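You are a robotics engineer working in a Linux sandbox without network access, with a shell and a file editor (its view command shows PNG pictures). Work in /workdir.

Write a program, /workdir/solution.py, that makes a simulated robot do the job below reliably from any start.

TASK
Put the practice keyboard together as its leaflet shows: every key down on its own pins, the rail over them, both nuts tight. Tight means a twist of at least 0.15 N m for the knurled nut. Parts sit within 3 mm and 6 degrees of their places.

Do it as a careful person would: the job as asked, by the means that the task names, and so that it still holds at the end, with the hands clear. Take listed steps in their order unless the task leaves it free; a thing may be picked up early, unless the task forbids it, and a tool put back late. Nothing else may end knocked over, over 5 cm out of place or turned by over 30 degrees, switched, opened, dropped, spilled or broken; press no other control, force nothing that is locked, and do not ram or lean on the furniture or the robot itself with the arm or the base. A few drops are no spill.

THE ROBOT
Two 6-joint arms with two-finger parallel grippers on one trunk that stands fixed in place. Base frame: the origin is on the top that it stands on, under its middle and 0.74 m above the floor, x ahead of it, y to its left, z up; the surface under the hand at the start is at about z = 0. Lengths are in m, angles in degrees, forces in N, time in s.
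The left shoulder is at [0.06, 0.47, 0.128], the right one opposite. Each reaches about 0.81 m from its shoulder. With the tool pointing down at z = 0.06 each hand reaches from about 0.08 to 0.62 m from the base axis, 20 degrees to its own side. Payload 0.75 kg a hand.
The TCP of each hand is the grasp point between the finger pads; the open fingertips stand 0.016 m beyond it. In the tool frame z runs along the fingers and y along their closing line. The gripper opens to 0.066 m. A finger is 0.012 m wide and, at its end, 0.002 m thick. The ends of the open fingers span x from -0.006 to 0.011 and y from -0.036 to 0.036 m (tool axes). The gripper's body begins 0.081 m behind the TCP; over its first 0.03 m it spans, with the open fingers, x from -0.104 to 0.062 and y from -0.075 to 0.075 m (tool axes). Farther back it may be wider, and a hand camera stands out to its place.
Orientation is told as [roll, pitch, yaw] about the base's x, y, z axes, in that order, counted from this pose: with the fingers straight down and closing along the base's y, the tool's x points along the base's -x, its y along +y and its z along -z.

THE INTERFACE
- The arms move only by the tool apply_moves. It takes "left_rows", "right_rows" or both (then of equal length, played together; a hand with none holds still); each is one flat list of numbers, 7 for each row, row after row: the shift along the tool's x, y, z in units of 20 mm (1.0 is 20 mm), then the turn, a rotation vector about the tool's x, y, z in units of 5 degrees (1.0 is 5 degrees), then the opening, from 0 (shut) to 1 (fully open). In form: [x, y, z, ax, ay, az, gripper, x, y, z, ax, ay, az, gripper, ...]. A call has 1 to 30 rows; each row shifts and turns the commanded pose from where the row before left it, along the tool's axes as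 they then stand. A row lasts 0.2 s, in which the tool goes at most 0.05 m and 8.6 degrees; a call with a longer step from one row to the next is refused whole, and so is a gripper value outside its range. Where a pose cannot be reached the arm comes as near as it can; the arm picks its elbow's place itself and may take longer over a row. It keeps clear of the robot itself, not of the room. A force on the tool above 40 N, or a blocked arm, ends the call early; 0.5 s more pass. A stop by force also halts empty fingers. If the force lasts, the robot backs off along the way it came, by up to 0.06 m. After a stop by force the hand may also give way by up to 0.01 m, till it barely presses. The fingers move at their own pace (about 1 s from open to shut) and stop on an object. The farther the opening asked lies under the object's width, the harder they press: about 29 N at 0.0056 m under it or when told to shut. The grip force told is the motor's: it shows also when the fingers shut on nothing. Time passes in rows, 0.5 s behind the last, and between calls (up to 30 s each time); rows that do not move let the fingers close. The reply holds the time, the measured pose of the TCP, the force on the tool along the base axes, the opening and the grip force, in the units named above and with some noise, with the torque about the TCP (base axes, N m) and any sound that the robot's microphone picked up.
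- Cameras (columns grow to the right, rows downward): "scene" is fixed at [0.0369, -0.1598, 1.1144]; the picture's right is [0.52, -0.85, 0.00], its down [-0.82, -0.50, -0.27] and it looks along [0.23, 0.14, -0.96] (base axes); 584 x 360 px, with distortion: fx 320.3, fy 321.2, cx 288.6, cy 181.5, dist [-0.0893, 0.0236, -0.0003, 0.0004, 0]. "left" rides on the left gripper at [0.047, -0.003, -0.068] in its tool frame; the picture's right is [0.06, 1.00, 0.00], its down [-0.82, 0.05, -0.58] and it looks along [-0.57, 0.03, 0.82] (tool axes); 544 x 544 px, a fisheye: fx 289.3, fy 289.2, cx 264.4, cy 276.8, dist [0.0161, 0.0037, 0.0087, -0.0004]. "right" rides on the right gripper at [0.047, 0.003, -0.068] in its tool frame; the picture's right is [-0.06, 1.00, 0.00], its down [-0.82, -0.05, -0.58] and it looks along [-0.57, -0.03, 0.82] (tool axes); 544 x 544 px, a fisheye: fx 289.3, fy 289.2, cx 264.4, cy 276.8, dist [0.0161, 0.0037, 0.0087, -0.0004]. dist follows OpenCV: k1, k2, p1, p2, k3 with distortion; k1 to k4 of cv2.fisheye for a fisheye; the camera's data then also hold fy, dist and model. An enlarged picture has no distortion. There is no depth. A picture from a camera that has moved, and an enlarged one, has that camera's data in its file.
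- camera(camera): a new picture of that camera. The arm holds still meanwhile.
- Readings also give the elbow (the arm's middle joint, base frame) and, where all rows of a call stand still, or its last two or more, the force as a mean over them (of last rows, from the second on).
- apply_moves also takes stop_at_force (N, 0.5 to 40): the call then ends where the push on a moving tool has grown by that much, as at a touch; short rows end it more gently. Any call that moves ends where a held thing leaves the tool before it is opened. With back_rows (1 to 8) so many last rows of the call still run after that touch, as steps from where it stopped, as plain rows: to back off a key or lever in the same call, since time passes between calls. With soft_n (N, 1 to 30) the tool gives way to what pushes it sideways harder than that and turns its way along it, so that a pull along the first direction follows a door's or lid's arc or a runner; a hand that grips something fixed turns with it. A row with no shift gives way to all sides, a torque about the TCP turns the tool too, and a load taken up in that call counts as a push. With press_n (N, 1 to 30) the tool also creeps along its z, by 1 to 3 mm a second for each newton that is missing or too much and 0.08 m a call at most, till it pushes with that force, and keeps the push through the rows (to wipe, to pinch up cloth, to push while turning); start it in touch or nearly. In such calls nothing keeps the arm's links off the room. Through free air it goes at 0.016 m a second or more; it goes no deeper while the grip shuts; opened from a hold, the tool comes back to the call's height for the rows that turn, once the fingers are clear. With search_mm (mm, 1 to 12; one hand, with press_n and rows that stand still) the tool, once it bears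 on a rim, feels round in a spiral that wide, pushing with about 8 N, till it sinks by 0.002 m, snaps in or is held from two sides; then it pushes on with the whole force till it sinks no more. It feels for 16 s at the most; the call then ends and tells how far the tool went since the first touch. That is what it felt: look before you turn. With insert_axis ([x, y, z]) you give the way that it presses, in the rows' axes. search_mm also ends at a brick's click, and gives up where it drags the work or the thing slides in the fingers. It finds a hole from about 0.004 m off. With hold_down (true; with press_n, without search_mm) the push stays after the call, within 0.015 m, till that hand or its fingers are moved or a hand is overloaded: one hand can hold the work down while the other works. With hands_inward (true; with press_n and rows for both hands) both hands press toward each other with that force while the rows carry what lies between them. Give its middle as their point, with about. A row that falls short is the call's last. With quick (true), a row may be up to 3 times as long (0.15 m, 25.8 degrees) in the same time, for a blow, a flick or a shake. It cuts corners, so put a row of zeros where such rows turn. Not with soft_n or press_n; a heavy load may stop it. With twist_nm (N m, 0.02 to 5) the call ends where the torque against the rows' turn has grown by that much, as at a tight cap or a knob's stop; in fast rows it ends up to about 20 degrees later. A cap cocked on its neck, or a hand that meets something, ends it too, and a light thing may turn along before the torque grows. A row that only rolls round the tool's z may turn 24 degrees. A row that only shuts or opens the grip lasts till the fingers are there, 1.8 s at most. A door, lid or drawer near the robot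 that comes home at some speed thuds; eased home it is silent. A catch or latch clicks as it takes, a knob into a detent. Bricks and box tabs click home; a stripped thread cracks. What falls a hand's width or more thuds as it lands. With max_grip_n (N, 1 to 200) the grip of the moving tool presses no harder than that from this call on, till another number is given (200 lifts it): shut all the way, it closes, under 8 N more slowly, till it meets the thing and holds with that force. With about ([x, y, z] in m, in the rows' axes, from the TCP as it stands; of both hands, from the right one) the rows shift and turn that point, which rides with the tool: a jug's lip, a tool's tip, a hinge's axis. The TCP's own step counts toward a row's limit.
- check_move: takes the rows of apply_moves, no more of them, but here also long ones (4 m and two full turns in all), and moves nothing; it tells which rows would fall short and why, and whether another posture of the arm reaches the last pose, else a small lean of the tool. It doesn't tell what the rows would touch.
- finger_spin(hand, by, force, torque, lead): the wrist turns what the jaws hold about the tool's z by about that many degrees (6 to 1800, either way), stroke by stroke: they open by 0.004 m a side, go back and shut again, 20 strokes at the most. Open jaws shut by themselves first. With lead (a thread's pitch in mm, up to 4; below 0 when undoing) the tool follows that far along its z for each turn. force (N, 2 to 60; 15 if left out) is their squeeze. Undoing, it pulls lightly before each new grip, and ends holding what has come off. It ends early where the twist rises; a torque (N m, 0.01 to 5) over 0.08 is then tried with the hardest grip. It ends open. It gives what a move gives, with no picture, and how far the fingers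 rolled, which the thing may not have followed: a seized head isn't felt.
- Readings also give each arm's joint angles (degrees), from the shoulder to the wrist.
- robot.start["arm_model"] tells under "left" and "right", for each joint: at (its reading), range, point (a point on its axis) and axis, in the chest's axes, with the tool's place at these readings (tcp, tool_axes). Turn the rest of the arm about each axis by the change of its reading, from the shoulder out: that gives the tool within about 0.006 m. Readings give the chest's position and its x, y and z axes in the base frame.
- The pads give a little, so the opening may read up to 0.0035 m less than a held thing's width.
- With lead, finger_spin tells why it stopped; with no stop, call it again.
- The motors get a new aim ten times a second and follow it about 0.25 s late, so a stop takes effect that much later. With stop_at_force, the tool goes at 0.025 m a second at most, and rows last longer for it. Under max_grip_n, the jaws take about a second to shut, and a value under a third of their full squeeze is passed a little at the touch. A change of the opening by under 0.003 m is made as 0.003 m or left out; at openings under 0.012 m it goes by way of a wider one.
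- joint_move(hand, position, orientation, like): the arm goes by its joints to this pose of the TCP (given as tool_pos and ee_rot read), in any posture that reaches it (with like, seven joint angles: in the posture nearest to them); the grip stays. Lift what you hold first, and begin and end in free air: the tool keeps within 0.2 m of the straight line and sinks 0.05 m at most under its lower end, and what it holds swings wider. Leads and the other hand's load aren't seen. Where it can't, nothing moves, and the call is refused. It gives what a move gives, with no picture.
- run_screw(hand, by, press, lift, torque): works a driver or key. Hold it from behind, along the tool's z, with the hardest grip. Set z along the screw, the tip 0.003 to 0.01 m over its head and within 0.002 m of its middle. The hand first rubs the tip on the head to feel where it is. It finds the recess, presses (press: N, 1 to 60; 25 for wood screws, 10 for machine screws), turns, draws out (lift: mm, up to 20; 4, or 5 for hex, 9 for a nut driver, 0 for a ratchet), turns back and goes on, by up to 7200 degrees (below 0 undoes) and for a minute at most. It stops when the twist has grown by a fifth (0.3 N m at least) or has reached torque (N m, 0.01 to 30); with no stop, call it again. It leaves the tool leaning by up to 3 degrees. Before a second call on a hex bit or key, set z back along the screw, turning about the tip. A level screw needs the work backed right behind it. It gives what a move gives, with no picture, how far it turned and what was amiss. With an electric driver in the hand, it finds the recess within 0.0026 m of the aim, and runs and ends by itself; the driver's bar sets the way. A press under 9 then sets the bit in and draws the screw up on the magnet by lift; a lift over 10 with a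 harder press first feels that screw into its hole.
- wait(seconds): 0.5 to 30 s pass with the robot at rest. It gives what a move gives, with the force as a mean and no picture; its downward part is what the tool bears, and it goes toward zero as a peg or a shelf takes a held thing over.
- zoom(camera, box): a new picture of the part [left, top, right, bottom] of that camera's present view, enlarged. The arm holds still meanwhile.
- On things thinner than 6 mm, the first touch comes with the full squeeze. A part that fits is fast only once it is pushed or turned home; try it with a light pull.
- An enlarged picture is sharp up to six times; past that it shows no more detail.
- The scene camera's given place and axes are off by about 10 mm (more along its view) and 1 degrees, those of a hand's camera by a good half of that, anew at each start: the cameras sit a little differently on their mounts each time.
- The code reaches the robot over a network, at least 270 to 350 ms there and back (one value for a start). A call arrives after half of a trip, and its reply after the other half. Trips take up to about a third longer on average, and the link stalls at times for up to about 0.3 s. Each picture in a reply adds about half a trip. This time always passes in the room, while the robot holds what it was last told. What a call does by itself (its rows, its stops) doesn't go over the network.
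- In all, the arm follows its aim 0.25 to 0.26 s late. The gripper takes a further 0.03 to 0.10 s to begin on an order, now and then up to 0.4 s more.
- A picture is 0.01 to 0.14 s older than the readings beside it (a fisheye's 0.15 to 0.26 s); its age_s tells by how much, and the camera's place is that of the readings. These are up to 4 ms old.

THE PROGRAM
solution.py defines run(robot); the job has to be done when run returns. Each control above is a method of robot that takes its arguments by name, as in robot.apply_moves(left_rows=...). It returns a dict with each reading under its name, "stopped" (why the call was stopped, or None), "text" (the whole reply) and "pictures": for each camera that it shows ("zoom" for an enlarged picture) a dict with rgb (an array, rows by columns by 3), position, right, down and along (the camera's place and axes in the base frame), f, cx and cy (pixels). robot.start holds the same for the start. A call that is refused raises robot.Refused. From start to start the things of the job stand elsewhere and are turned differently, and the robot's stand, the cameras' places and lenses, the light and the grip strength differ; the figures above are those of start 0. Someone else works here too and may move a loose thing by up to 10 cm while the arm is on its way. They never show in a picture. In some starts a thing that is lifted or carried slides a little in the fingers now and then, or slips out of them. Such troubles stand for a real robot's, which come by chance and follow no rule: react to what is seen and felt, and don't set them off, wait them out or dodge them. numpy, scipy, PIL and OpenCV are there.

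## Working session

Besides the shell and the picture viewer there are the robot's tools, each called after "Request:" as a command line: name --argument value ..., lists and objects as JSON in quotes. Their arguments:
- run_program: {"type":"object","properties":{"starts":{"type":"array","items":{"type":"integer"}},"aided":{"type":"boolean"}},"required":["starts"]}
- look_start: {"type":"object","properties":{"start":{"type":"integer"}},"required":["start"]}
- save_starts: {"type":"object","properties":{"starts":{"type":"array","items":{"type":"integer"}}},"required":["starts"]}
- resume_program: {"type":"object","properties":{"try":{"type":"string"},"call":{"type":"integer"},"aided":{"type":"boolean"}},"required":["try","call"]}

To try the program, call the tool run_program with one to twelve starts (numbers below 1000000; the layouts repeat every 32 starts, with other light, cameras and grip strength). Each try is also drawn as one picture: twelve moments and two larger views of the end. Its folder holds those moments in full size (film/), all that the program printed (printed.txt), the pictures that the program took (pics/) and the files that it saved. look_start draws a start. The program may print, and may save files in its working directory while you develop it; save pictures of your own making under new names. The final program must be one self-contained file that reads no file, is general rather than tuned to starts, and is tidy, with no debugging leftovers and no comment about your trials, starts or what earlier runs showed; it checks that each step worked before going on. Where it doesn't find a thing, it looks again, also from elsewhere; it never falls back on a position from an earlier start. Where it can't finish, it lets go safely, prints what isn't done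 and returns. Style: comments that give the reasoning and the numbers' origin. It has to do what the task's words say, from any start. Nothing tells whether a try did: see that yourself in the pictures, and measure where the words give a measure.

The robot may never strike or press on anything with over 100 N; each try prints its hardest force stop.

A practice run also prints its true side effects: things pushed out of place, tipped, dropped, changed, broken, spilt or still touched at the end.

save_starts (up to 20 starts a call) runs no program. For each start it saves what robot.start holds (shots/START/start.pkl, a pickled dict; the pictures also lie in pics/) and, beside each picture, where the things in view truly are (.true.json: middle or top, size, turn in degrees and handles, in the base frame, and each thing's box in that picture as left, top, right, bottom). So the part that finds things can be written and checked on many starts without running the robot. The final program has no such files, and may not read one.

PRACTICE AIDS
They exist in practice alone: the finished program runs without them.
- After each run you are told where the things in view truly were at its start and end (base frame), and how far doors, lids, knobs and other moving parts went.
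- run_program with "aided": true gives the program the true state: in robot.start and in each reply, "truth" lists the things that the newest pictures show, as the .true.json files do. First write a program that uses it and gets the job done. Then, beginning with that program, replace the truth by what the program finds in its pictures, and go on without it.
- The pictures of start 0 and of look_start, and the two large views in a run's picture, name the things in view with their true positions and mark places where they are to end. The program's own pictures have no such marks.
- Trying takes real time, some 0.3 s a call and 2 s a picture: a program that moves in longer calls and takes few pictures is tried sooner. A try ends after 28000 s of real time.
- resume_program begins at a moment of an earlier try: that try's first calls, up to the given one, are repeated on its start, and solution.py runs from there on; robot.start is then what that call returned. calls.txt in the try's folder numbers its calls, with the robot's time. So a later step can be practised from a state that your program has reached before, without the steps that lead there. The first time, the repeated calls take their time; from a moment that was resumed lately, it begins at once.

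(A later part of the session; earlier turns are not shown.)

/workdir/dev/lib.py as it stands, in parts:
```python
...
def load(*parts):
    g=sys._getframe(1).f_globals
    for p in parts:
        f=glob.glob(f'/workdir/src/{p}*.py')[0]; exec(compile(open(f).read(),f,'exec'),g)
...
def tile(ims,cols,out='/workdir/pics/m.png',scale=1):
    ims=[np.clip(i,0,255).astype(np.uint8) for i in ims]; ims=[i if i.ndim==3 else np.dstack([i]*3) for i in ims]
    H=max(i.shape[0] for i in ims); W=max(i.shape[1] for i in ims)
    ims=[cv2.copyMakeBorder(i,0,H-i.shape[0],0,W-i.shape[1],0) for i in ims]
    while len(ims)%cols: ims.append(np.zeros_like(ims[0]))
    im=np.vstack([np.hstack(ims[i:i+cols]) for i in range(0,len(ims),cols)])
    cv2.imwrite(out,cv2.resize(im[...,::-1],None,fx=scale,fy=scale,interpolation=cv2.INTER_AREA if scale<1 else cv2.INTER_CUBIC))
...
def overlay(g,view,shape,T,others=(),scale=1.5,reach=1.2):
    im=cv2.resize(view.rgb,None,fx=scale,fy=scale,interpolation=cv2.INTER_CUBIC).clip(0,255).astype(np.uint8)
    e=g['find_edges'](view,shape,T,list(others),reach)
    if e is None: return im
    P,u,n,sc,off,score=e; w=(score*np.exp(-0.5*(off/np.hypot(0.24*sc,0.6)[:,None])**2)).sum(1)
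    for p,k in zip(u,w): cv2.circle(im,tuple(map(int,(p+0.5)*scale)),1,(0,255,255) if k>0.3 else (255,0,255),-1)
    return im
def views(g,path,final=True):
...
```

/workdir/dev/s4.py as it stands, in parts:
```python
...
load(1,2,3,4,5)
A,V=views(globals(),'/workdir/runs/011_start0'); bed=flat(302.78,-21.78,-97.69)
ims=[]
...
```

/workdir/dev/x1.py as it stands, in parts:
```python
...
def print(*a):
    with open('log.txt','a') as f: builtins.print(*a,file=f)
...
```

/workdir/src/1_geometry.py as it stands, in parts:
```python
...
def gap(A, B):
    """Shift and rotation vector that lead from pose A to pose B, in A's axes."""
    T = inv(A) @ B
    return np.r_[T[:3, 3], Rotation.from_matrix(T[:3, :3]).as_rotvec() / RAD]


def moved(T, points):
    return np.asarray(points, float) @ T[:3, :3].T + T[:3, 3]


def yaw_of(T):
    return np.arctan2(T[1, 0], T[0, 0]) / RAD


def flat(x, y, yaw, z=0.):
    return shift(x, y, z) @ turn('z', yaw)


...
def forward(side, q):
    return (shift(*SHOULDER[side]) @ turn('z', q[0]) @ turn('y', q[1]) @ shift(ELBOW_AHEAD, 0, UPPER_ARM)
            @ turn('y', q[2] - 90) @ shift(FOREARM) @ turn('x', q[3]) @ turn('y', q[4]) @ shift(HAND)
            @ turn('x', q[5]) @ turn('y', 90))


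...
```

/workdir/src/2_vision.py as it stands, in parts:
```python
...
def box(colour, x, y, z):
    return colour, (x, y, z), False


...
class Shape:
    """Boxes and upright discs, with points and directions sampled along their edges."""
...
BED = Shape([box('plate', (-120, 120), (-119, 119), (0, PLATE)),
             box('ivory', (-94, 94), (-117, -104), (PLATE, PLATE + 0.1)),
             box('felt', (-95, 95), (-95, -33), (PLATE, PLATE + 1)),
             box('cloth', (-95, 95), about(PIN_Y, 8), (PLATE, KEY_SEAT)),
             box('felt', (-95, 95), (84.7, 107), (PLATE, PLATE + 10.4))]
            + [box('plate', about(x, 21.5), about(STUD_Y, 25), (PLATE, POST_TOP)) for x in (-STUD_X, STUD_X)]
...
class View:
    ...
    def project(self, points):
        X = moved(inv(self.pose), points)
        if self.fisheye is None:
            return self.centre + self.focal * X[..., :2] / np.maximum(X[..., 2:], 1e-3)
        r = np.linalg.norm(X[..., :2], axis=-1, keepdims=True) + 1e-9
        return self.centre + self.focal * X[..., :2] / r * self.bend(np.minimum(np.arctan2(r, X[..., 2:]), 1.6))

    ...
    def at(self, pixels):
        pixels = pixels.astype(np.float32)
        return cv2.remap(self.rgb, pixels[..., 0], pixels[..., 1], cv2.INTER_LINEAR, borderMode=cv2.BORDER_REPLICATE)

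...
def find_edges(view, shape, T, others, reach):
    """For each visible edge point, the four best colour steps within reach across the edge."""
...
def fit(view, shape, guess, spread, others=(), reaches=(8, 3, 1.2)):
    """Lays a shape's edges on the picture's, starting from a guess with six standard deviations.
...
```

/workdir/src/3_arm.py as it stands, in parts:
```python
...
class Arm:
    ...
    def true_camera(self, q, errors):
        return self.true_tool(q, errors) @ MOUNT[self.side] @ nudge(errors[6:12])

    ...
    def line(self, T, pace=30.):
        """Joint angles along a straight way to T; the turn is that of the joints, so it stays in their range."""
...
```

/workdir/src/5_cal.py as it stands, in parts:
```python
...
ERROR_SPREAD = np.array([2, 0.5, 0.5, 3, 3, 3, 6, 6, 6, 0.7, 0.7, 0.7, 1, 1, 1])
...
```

View /workdir/pics/m.png

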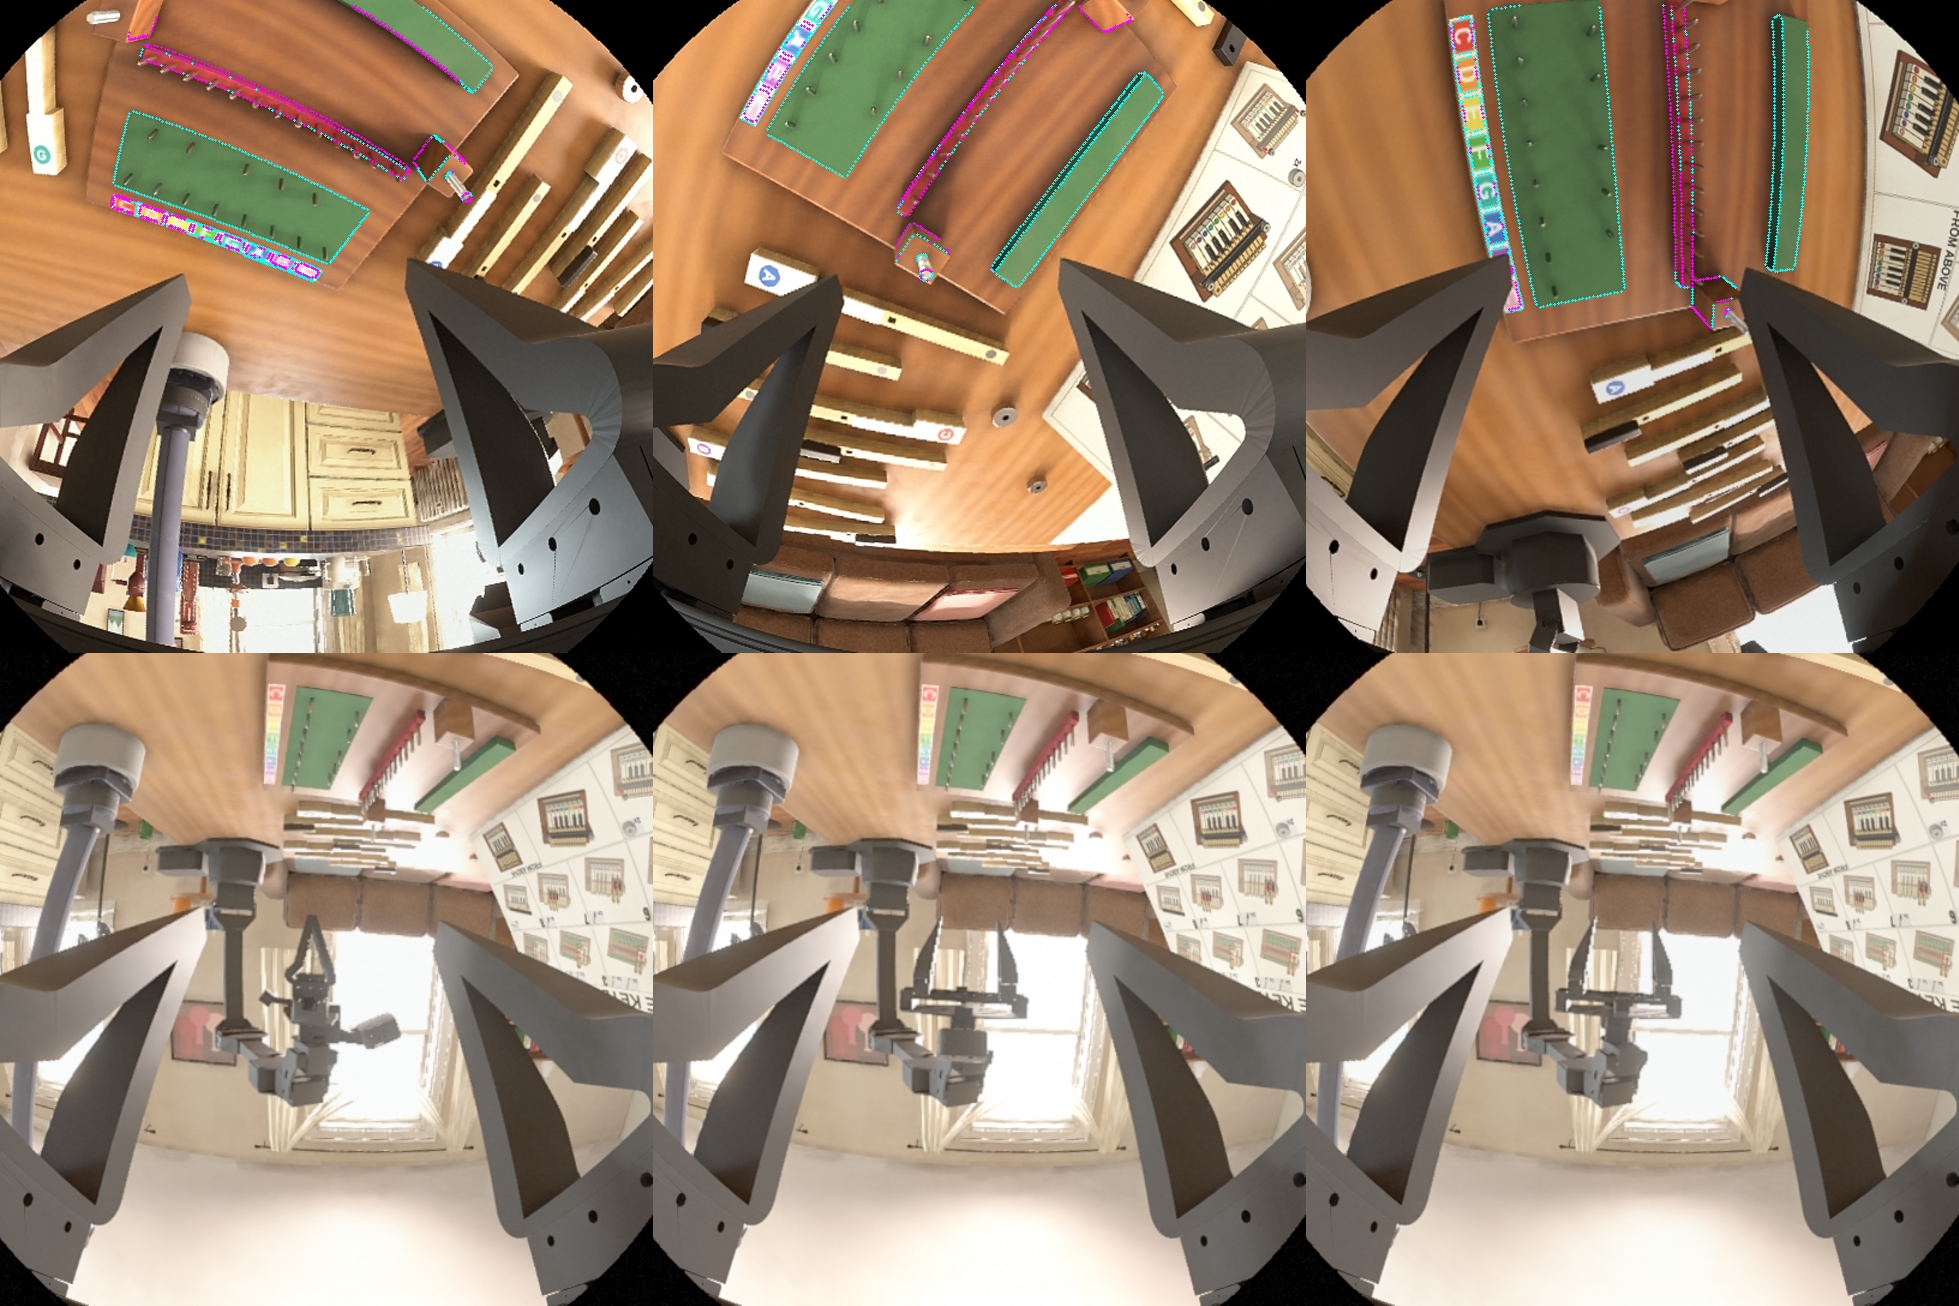

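```bash
cd /workdir/dev; cat ../runs/012_start3/log.txt; cat > s5.py <<'EOF'
from lib import *
out=pickle.load(open('/workdir/runs/012_start3/log.pkl','rb'))[-1]
ims=[]
for n,D in out.items():
    for j in range(6):
        im=np.full((320,320,3),255,np.uint8); q,c,c1,q1=D[:,:,j].T; s=[1,2.5,2.5,1.6,1.6,1.6][j]
        cv2.line(im,(160,0),(160,320),(200,200,200)); cv2.line(im,(0,160),(320,160),(200,200,200))
        for x,y in zip(c1-q,q1-q): cv2.circle(im,(int(160+x/s*150),int(160-y/s*150)),2,(0,0,255),-1)
        cv2.putText(im,f'rows {n} j{j} +-{s}',(3,14),0,0.5,(0,0,0)); ims.append(im)
tile(ims,6,'/workdir/pics/fr.png')
load(1,2,3,4,5)
A,V=views(globals(),'/workdir/runs/011_start0'); bed=flat(302.78,-21.78,-97.69)
ims=[]
for i in (14,25):
    T,q,H=fit(V[i],BED,bed,(4,4,4,1,1,1),reaches=(4,2,1.2)); ims.append(overlay(globals(),V[i],BED,T,scale=3.4)[:900])
tile(ims,1)
EOF
python3 s5.py
```

```text
ramp [-0.04  0.11  0.56 -0.11 -0.21 -0.04] [0.08 0.13 0.22 0.1  0.18 0.19]
ease [ 0.04  0.15  0.42 -0.13 -0.04 -0.04] [0.05 0.09 0.17 0.07 0.18 0.18]
dither [ 0.2  -0.52  0.16  0.05 -0.03  0.31] [0.06 0.15 0.26 0.08 0.17 0.07]
```

View /workdir/pics/fr.png

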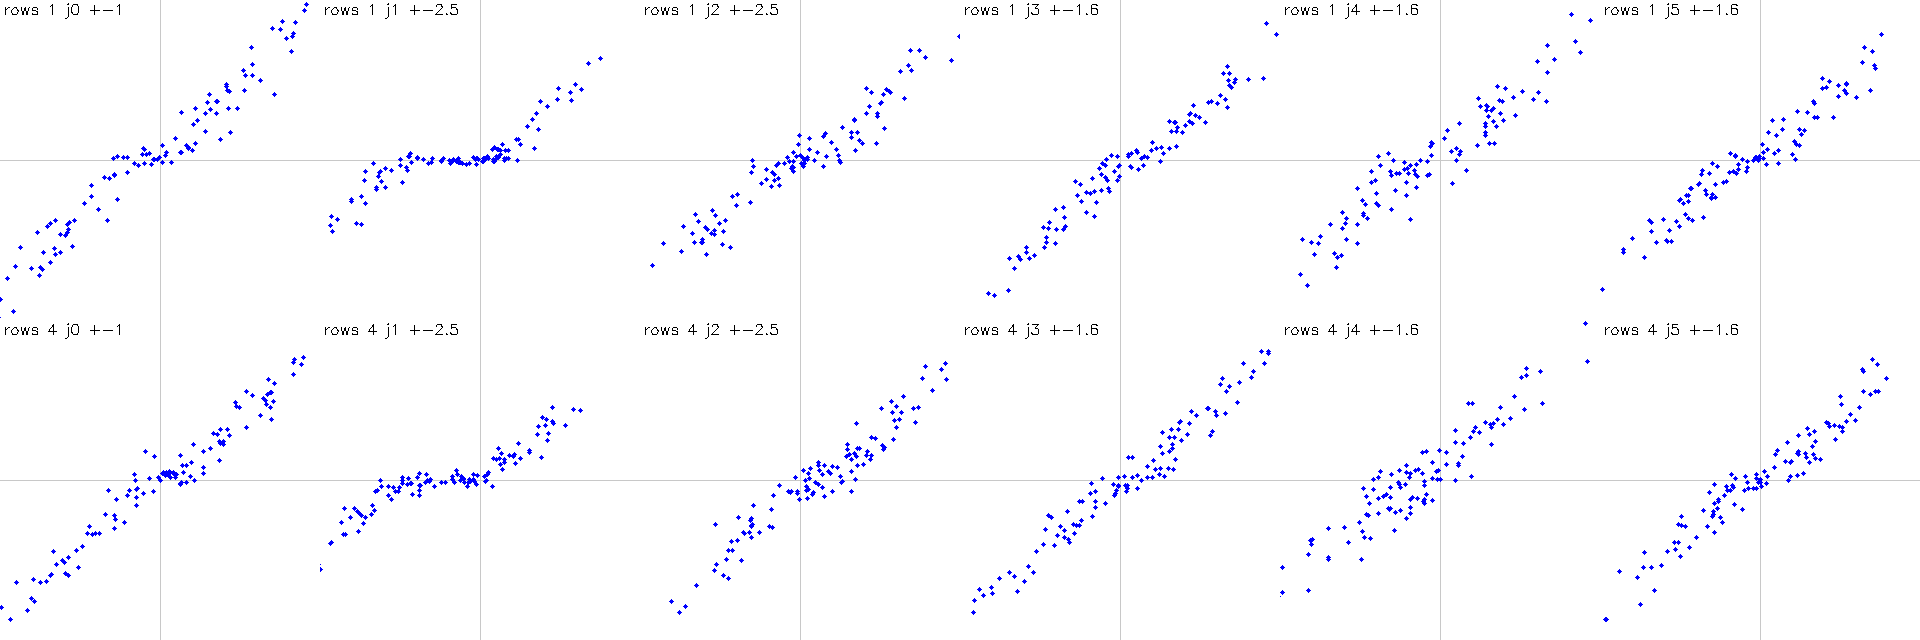

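View /workdir/pics/m.png

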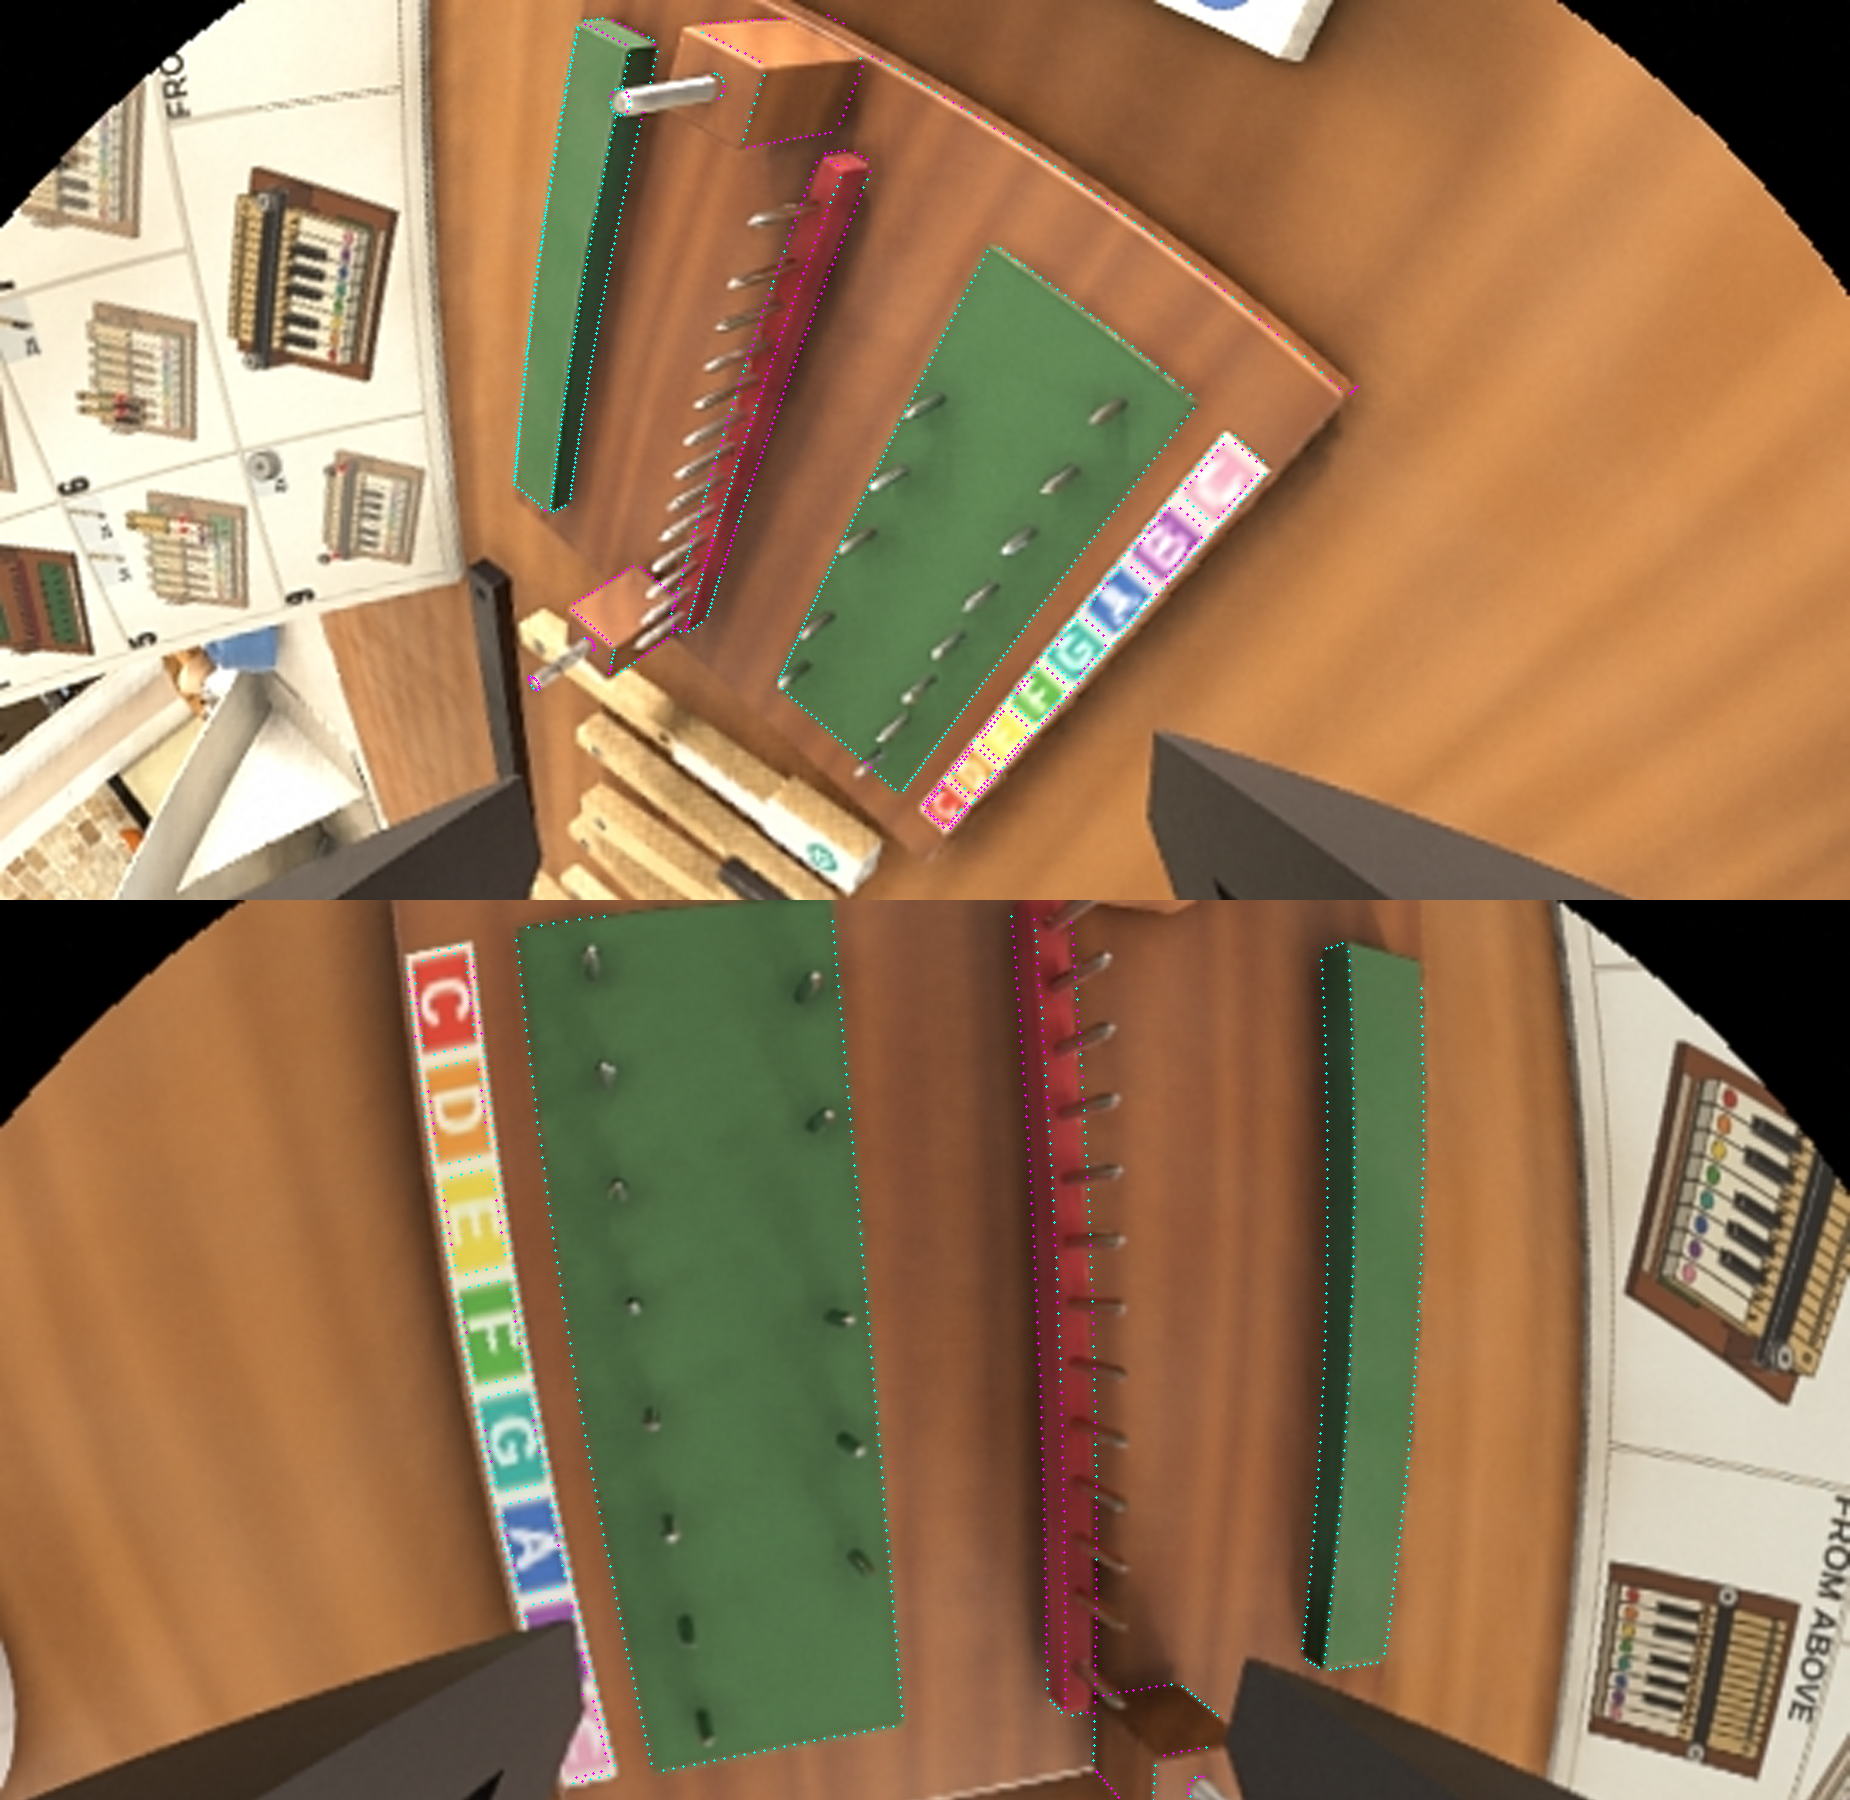

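```bash
cd /workdir/dev; cat > s5.py <<'EOF'
from lib import *
out=pickle.load(open('/workdir/runs/012_start3/log.pkl','rb'))[-1]
D=np.concatenate([out[1],out[4]]); ims=[]
for j in range(6):
    im=np.full((480,480,3),255,np.uint8); q,c,c1,q1=D[:,:,j].T; s=[0.8,1.9,1.5,1.1,1.1,1.1][j]; m=c1.mean()
    for x,y,d in zip(c1-m,q1-m,q1-q): cv2.circle(im,(int(240+x/s*230),int(240-y/s*200)),2,(0,0,255) if d>0.25 else (255,0,0) if d<-0.25 else (170,170,170),-1)
    cv2.putText(im,f'j{j} +-{s}',(3,14),0,0.5,(0,0,0)); ims.append(im)
    mv=abs(q1-q)>0.25; r=(c1-q1)[mv]; sg=np.sign(q1-q)[mv]
    for k in (1,-1): r[sg==k]-=r[sg==k].mean()
    P=np.geomspace(0.08,2,1500)
    for name,x in (('cmd',c1[mv]),('q',q1[mv])):
        a=abs(np.exp(2j*np.pi*x[None]/P[:,None])@r)/len(r)*2; b=abs(np.exp(2j*np.pi*x[None]/P[:,None]).mean(1)); print(j,name,'sd',r.std().round(3),'period',P[a.argmax()].round(3),a.max().round(3),'cluster',P[b[:1100].argmax()].round(3),b[:1100].max().round(2))
tile(ims,3,'/workdir/pics/fr.png')
EOF
python3 s5.py
```

```text
0 cmd sd 0.105 period 0.367 0.03 cluster 0.572 0.24
0 q sd 0.105 period 2.0 0.045 cluster 0.847 0.19
1 cmd sd 0.195 period 0.115 0.096 cluster 0.207 0.31
1 q sd 0.195 period 0.106 0.087 cluster 0.09 0.23
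2 cmd sd 0.311 period 0.192 0.093 cluster 0.17 0.24
2 q sd 0.311 period 0.093 0.111 cluster 0.158 0.21
3 cmd sd 0.148 period 0.1 0.047 cluster 0.827 0.24
3 q sd 0.148 period 1.215 0.067 cluster 0.14 0.2
4 cmd sd 0.232 period 0.894 0.076 cluster 0.16 0.19
4 q sd 0.232 period 1.26 0.152 cluster 0.092 0.18
5 cmd sd 0.167 period 0.262 0.06 cluster 0.212 0.16
5 q sd 0.167 period 1.052 0.074 cluster 0.13 0.15
```

View /workdir/pics/fr.png

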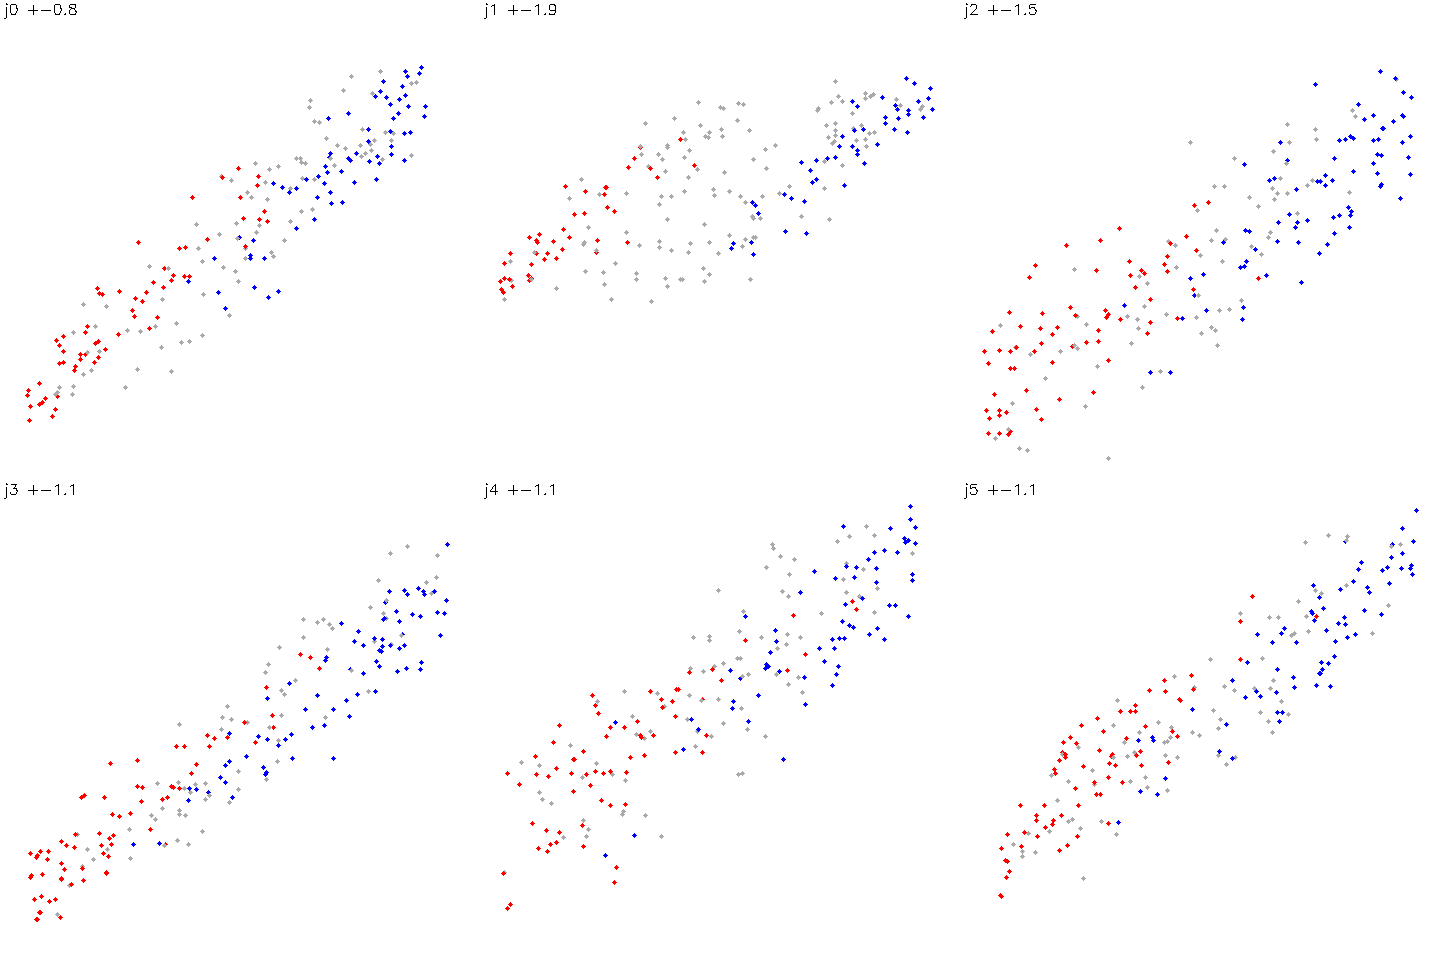

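```bash
cd /workdir/dev; cat > s5.py <<'EOF'
from lib import *
load(1)
out=pickle.load(open('/workdir/runs/012_start3/log.pkl','rb'))[-1]
for n in (1,4):
    D=out[n]; q,c,c1,q1=D.transpose(1,0,2)
    lag=c1-q1; X=np.c_[np.tanh((c1-q)/0.4),c1-q,c-q,c1-c1.mean(0),np.ones(len(q))]
    B=np.linalg.lstsq(X,lag,rcond=None)[0]; r=lag-X@B
    print(n,'sd',lag.std(0),'res',r.std(0)/np.sqrt(1-25/110)); print(np.corrcoef(r.T)); print('auto',[np.corrcoef(r[1:,j],r[:-1,j])[0,1].round(2) for j in range(6)])
    if n==1: print(B.T)
    g=np.array([gap(forward('right',a),forward('right',a+b)) for a,b in zip(q1,r)]); print('task',g.std(0))
EOF
python3 s5.py
```

```text
1 sd [0.13 0.7  0.41 0.19 0.26 0.22] res [0.09 0.23 0.23 0.12 0.18 0.13]
[[ 1.   -0.02  0.08 -0.64 -0.08  0.5 ]
 [-0.02  1.   -0.37  0.1   0.33 -0.03]
 [ 0.08 -0.37  1.   -0.05 -0.69  0.13]
 [-0.64  0.1  -0.05  1.    0.06 -0.31]
 [-0.08  0.33 -0.69  0.06  1.   -0.15]
 [ 0.5  -0.03  0.13 -0.31 -0.15  1.  ]]
auto [np.float64(0.04), np.float64(0.06), np.float64(0.09), np.float64(-0.1), np.float64(0.08), np.float64(-0.08)]
[[ 0.21 -0.01 -0.05  0.03  0.03  0.02 -0.09 -0.01  0.05 -0.05 -0.03  0.02  0.05  0.01  0.04  0.17  0.03  0.09 -0.11  0.03 -0.01  0.01 -0.01 -0.05 -0.07]
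 [ 0.    0.32  0.03  0.14  0.08  0.1   0.04  0.36 -0.03 -0.12 -0.08 -0.09  0.11 -0.05  0.07  0.19 -0.21 -0.03 -0.03  0.02 -0.01  0.02  0.04 -0.03 -0.28]
 [ 0.    0.    0.31 -0.09  0.03  0.13 -0.05 -0.04  0.11  0.02 -0.02 -0.11 -0.27  0.01  0.01 -0.22 -0.07  0.14  0.06 -0.02 -0.04  0.11  0.05 -0.01  0.05]
 [ 0.09  0.01  0.11  0.11 -0.04 -0.07 -0.14  0.01 -0.08  0.1   0.04  0.05  0.08  0.01 -0.04 -0.2  -0.02 -0.06  0.09 -0.03 -0.01 -0.04 -0.01  0.02  0.18]
 [-0.01 -0.04 -0.08  0.07  0.18 -0.02 -0.03  0.04  0.09 -0.04  0.13 -0.02  0.23 -0.   -0.06  0.14 -0.02 -0.13  0.02  0.01 -0.09 -0.07 -0.14  0.03 -0.09]
 [-0.16  0.01 -0.1   0.02 -0.03  0.2   0.26 -0.03  0.05  0.03  0.02  0.05  0.22 -0.03 -0.    0.2  -0.06 -0.08 -0.14  0.06  0.02 -0.07  0.   -0.08 -0.14]]
task [0.55 0.57 1.67 0.21 0.15 0.11]
4 sd [0.13 0.68 0.33 0.2  0.25 0.22] res [0.08 0.2  0.22 0.12 0.18 0.13]
[[ 1.   -0.2  -0.17 -0.5   0.16  0.33]
 [-0.2   1.   -0.25  0.28  0.18 -0.07]
 [-0.17 -0.25  1.    0.01 -0.71 -0.07]
 [-0.5   0.28  0.01  1.   -0.05 -0.24]
 [ 0.16  0.18 -0.71 -0.05  1.    0.01]
 [ 0.33 -0.07 -0.07 -0.24  0.01  1.  ]]
auto [np.float64(-0.02), np.float64(-0.03), np.float64(-0.02), np.float64(-0.02), np.float64(0.09), np.float64(0.0)]
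task [0.5  0.56 1.57 0.18 0.15 0.11]
```

```bash
cd /workdir/dev; cat > ba5.py <<'EOF'
from lib import *
load(1,2,3,4,5)
from scipy.sparse import lil_matrix
parts=[(('ebony'),tuple(map(tuple,b)),bool(r)) for b,r in zip(BED.box,BED.round)]
owner=np.concatenate([[k]*len(Shape([p]).points) for k,p in enumerate(parts)]); key={tuple(p):k for p,k in zip(BED.points,owner)}
runs=[('/workdir/runs/011_start0',flat(302.78,-21.78,-97.69)),('/workdir/runs/011_start11',flat(296.78,-231.86,-2.92))]
O=[]; X0=[]
for r,(path,bed) in enumerate(runs):
    A,V=views(globals(),path); X0.append(np.r_[bed[:2,3],yaw_of(bed),A['left'].errors,A['right'].errors,np.zeros(8)])
    for v in V:
        if v.tag not in('cal','survey'): continue
        T,q,H=fit(v,BED,bed,(4,4,4,1,1,1),reaches=(4,2,1.2))
        if q<0.35: continue
        P,u,n,sc,off,score=find_edges(v,BED,T,[],1.2); w=score*np.exp(-0.5*(off/1.2)**2); b=w.argmax(1); ok=w.max(1)>0.3
        if ok.sum()<100: continue
        m=u+n*off[np.arange(len(b)),b][:,None]; k=np.array([key[tuple(p)] for p in P[ok]])
        O.append((r,v,k,(P[ok]-BED.box[k,:,0])/(BED.box[k,:,1]-BED.box[k,:,0]),m[ok],n[ok],v.focal.copy(),v.centre.copy(),v.fisheye.copy()))
print(len(O),'views'); NP=41; NB=BED.box.size
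def res(x,lens,model,split=False):
    B=BED.box+x[2*NP:].reshape(-1,3,2)*model; out=[]
    for r,v,k,f,m,n,f0,c0,k0 in O:
        y=x[r*NP:(r+1)*NP]; s=v.arm.side=='right'; v.pose=v.arm.true_camera(v.q,y[3+15*s:18+15*s]); L=y[33+4*s:37+4*s]*lens
        v.focal=f0*(1+L[0]/100); v.centre=c0+L[1:3]; v.fisheye=k0+[L[3]/100,0,0,0]
        out.append(((v.project(moved(flat(*y[:3]),B[k,:,0]+f*(B[k,:,1]-B[k,:,0])))-m)*n).sum(1)/0.5/2.5)
    if split: return out
    for r in range(2): y=x[r*NP:(r+1)*NP]; out+=[y[3:18]/ERROR_SPREAD,y[18:33]/ERROR_SPREAD,y[33:]/[1,2,2,1,1,2,2,1]]
    return np.concatenate(out+[x[2*NP:]/0.5])
x=np.r_[np.concatenate(X0),np.zeros(NB)]
for lens,model in ((0,0),(1,0),(0,1),(1,1)):
    y=x.copy(); act=np.ones(len(x),bool); act[2*NP:]=model
    for it in range(3):
        r0=res(y,lens,model); J=np.stack([(res(y+0.01*e,lens,model)-r0)/0.01 for e in np.eye(len(y))[act]],1); y[act]-=np.linalg.lstsq(J,r0,rcond=None)[0]
    print('lens',lens,'model',model,'rms px',(np.concatenate(res(y,lens,model,1)).std()*1.25).round(3))
    for r in range(2): z=y[r*NP:(r+1)*NP]; print('  bed',z[:3],'lens',z[33:]); print('    ',z[3:18],z[18:33])
    if model and lens: print((BED.box+y[2*NP:].reshape(-1,3,2)).reshape(-1,6)[:9])
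EOF
time python3 ba5.py
```

```text
47 views
lens 0 model 0 rms px 0.763
  bed [302.51 -21.73 -97.89] lens [0. 0. 0. 0. 0. 0. 0. 0.]
     [ 1.31  0.27  0.23 -2.17  2.17 -2.38  0.14  3.05 -0.53 -0.31 -0.38 -0.42  0.01  2.29  2.41] [-0.44 -0.46  0.43  4.15 -1.39  1.77  6.81  2.42 -6.15 -0.55  0.01  0.03 -0.   -2.29 -0.2 ]
  bed [ 298.96 -230.46   -2.85] lens [0. 0. 0. 0. 0. 0. 0. 0.]
     [-1.24  0.37 -0.41  4.64  1.43  4.04  1.07  3.    0.35  0.35  0.24  0.42 -0.04 -0.76 -2.69] [-0.9  -0.01 -0.42  3.09  1.39 -1.39 -2.6   0.74  3.78  0.04 -0.03 -0.08  0.04  0.77  0.31]
lens 1 model 0 rms px 0.76
  bed [302.29 -21.7  -97.88] lens [-0.02 -0.4   1.59 -0.04  0.07 -0.59  0.63 -0.05]
     [ 1.28  0.27  0.24 -2.17  2.16 -2.39  0.16  3.28 -0.6  -0.6  -0.44 -0.47  0.01  2.39  2.39] [-0.41 -0.46  0.43  4.15 -1.39  1.83  6.73  2.51 -6.3  -0.66 -0.08 -0.02 -0.   -2.39 -0.19]
  bed [ 299.03 -230.43   -2.87] lens [ 0.16 -0.01  0.95  0.11  0.22  2.29 -1.5   0.11]
     [-1.23  0.35 -0.43  4.64  1.45  4.06  1.11  3.56 -0.31  0.26  0.22  0.41 -0.04 -0.86 -3.12] [-0.91 -0.   -0.44  3.09  1.41 -1.53 -2.32  0.75  3.22  0.35  0.29  0.13  0.04  0.86  0.25]
lens 0 model 1 rms px 0.641
  bed [302.59 -21.86 -97.92] lens [ 0. -0. -0. -0.  0. -0. -0.  0.]
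     [ 1.31  0.1   0.23 -2.18  2.21 -2.36  0.19  2.74 -0.47 -0.36 -0.39 -0.43  0.02  2.31  0.82] [-0.44 -0.52  0.5   4.14 -1.42  1.78  6.77  2.14 -6.1  -0.58  0.01  0.03 -0.02 -2.31 -0.33]
  bed [ 299.19 -230.1    -2.9 ] lens [ 0.  0.  0.  0.  0. -0.  0. -0.]
     [-1.22  0.43 -0.37  4.68  1.42  4.14  1.02  2.96  0.41  0.34  0.23  0.42 -0.03 -1.   -1.71] [-0.91 -0.06 -0.53  3.09  1.49 -1.38 -2.54  0.47  4.04  0.02 -0.03 -0.09  0.03  1.   -0.25]
lens 1 model 1 rms px 0.637
  bed [302.52 -21.85 -97.92] lens [-0.27 -0.45 -0.29 -0.06 -0.15 -0.11 -0.82 -0.12]
     [ 1.3   0.09  0.23 -2.18  2.21 -2.34  0.03  2.37  0.26 -0.39 -0.43 -0.46  0.02  2.35  0.72] [-0.43 -0.56  0.51  4.14 -1.42  1.8   6.8   1.71 -5.45 -0.5  -0.02  0.02 -0.01 -2.35 -0.54]
  bed [ 299.2  -230.07   -2.9 ] lens [-0.04  0.63  0.52  0.06  0.04  2.71 -1.86  0.13]
     [-1.22  0.42 -0.38  4.68  1.43  4.1   1.07  3.12  0.31  0.26  0.32  0.48 -0.04 -1.05 -1.83] [-0.91 -0.07 -0.53  3.09  1.5  -1.55 -2.25  0.33  3.92  0.37  0.35  0.18  0.03  1.05 -0.35]
[[-119.6   120.3  -119.38  119.13   -0.69   11.56]
 [ -94.12   94.45 -117.18 -103.53   12.     12.56]
 [ -95.01   95.11  -94.9   -32.82   12.     12.94]
 [ -94.62   94.36    5.23   12.89   11.73   23.12]
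 [ -95.16   94.64   84.22  106.92   12.33   22.95]
 [-118.49  -97.21   18.77   43.83   11.97   47.1 ]
 [  97.12  118.37   18.62   43.77   12.68   48.01]
 [-110.93 -105.16   28.3    33.96   47.76   73.44]
 [ 104.97  110.58   28.36   33.91   48.34   73.99]]
real	0m22.902s
user	0m24.074s
sys	0m0.559s
```

```bash
cd /workdir/dev; cat > s6.py <<'EOF'
from lib import *
load(1,2,3,4,5)
A,V=views(globals(),'/workdir/runs/011_start0'); ims=[]
for i,ax in ((31,0),(33,1),(35,1)):
    T=V[i-1].tool; a,z=np.meshgrid(np.arange(-120,120,0.4),np.arange(-230,30,0.4)); P=np.zeros(a.shape+(3,)); P[...,ax]=a; P[...,2]=z
    im=(255*(V[i].at(V[i].project(moved(T,P)))/255)**0.6).astype(np.uint8)
    for k in range(-120,121,20): cv2.line(im,(int((k+120)/0.4),0),(int((k+120)/0.4),650),(255,0,0) if k==0 else (0,200,255),1)
    for k in range(-220,21,20): cv2.line(im,(0,int((k+230)/0.4)),(600,int((k+230)/0.4)),(255,0,0) if k==0 else (0,200,255),1)
    ims.append(im)
tile(ims,3)
EOF
python3 s6.py
```

```text
(no output)
```

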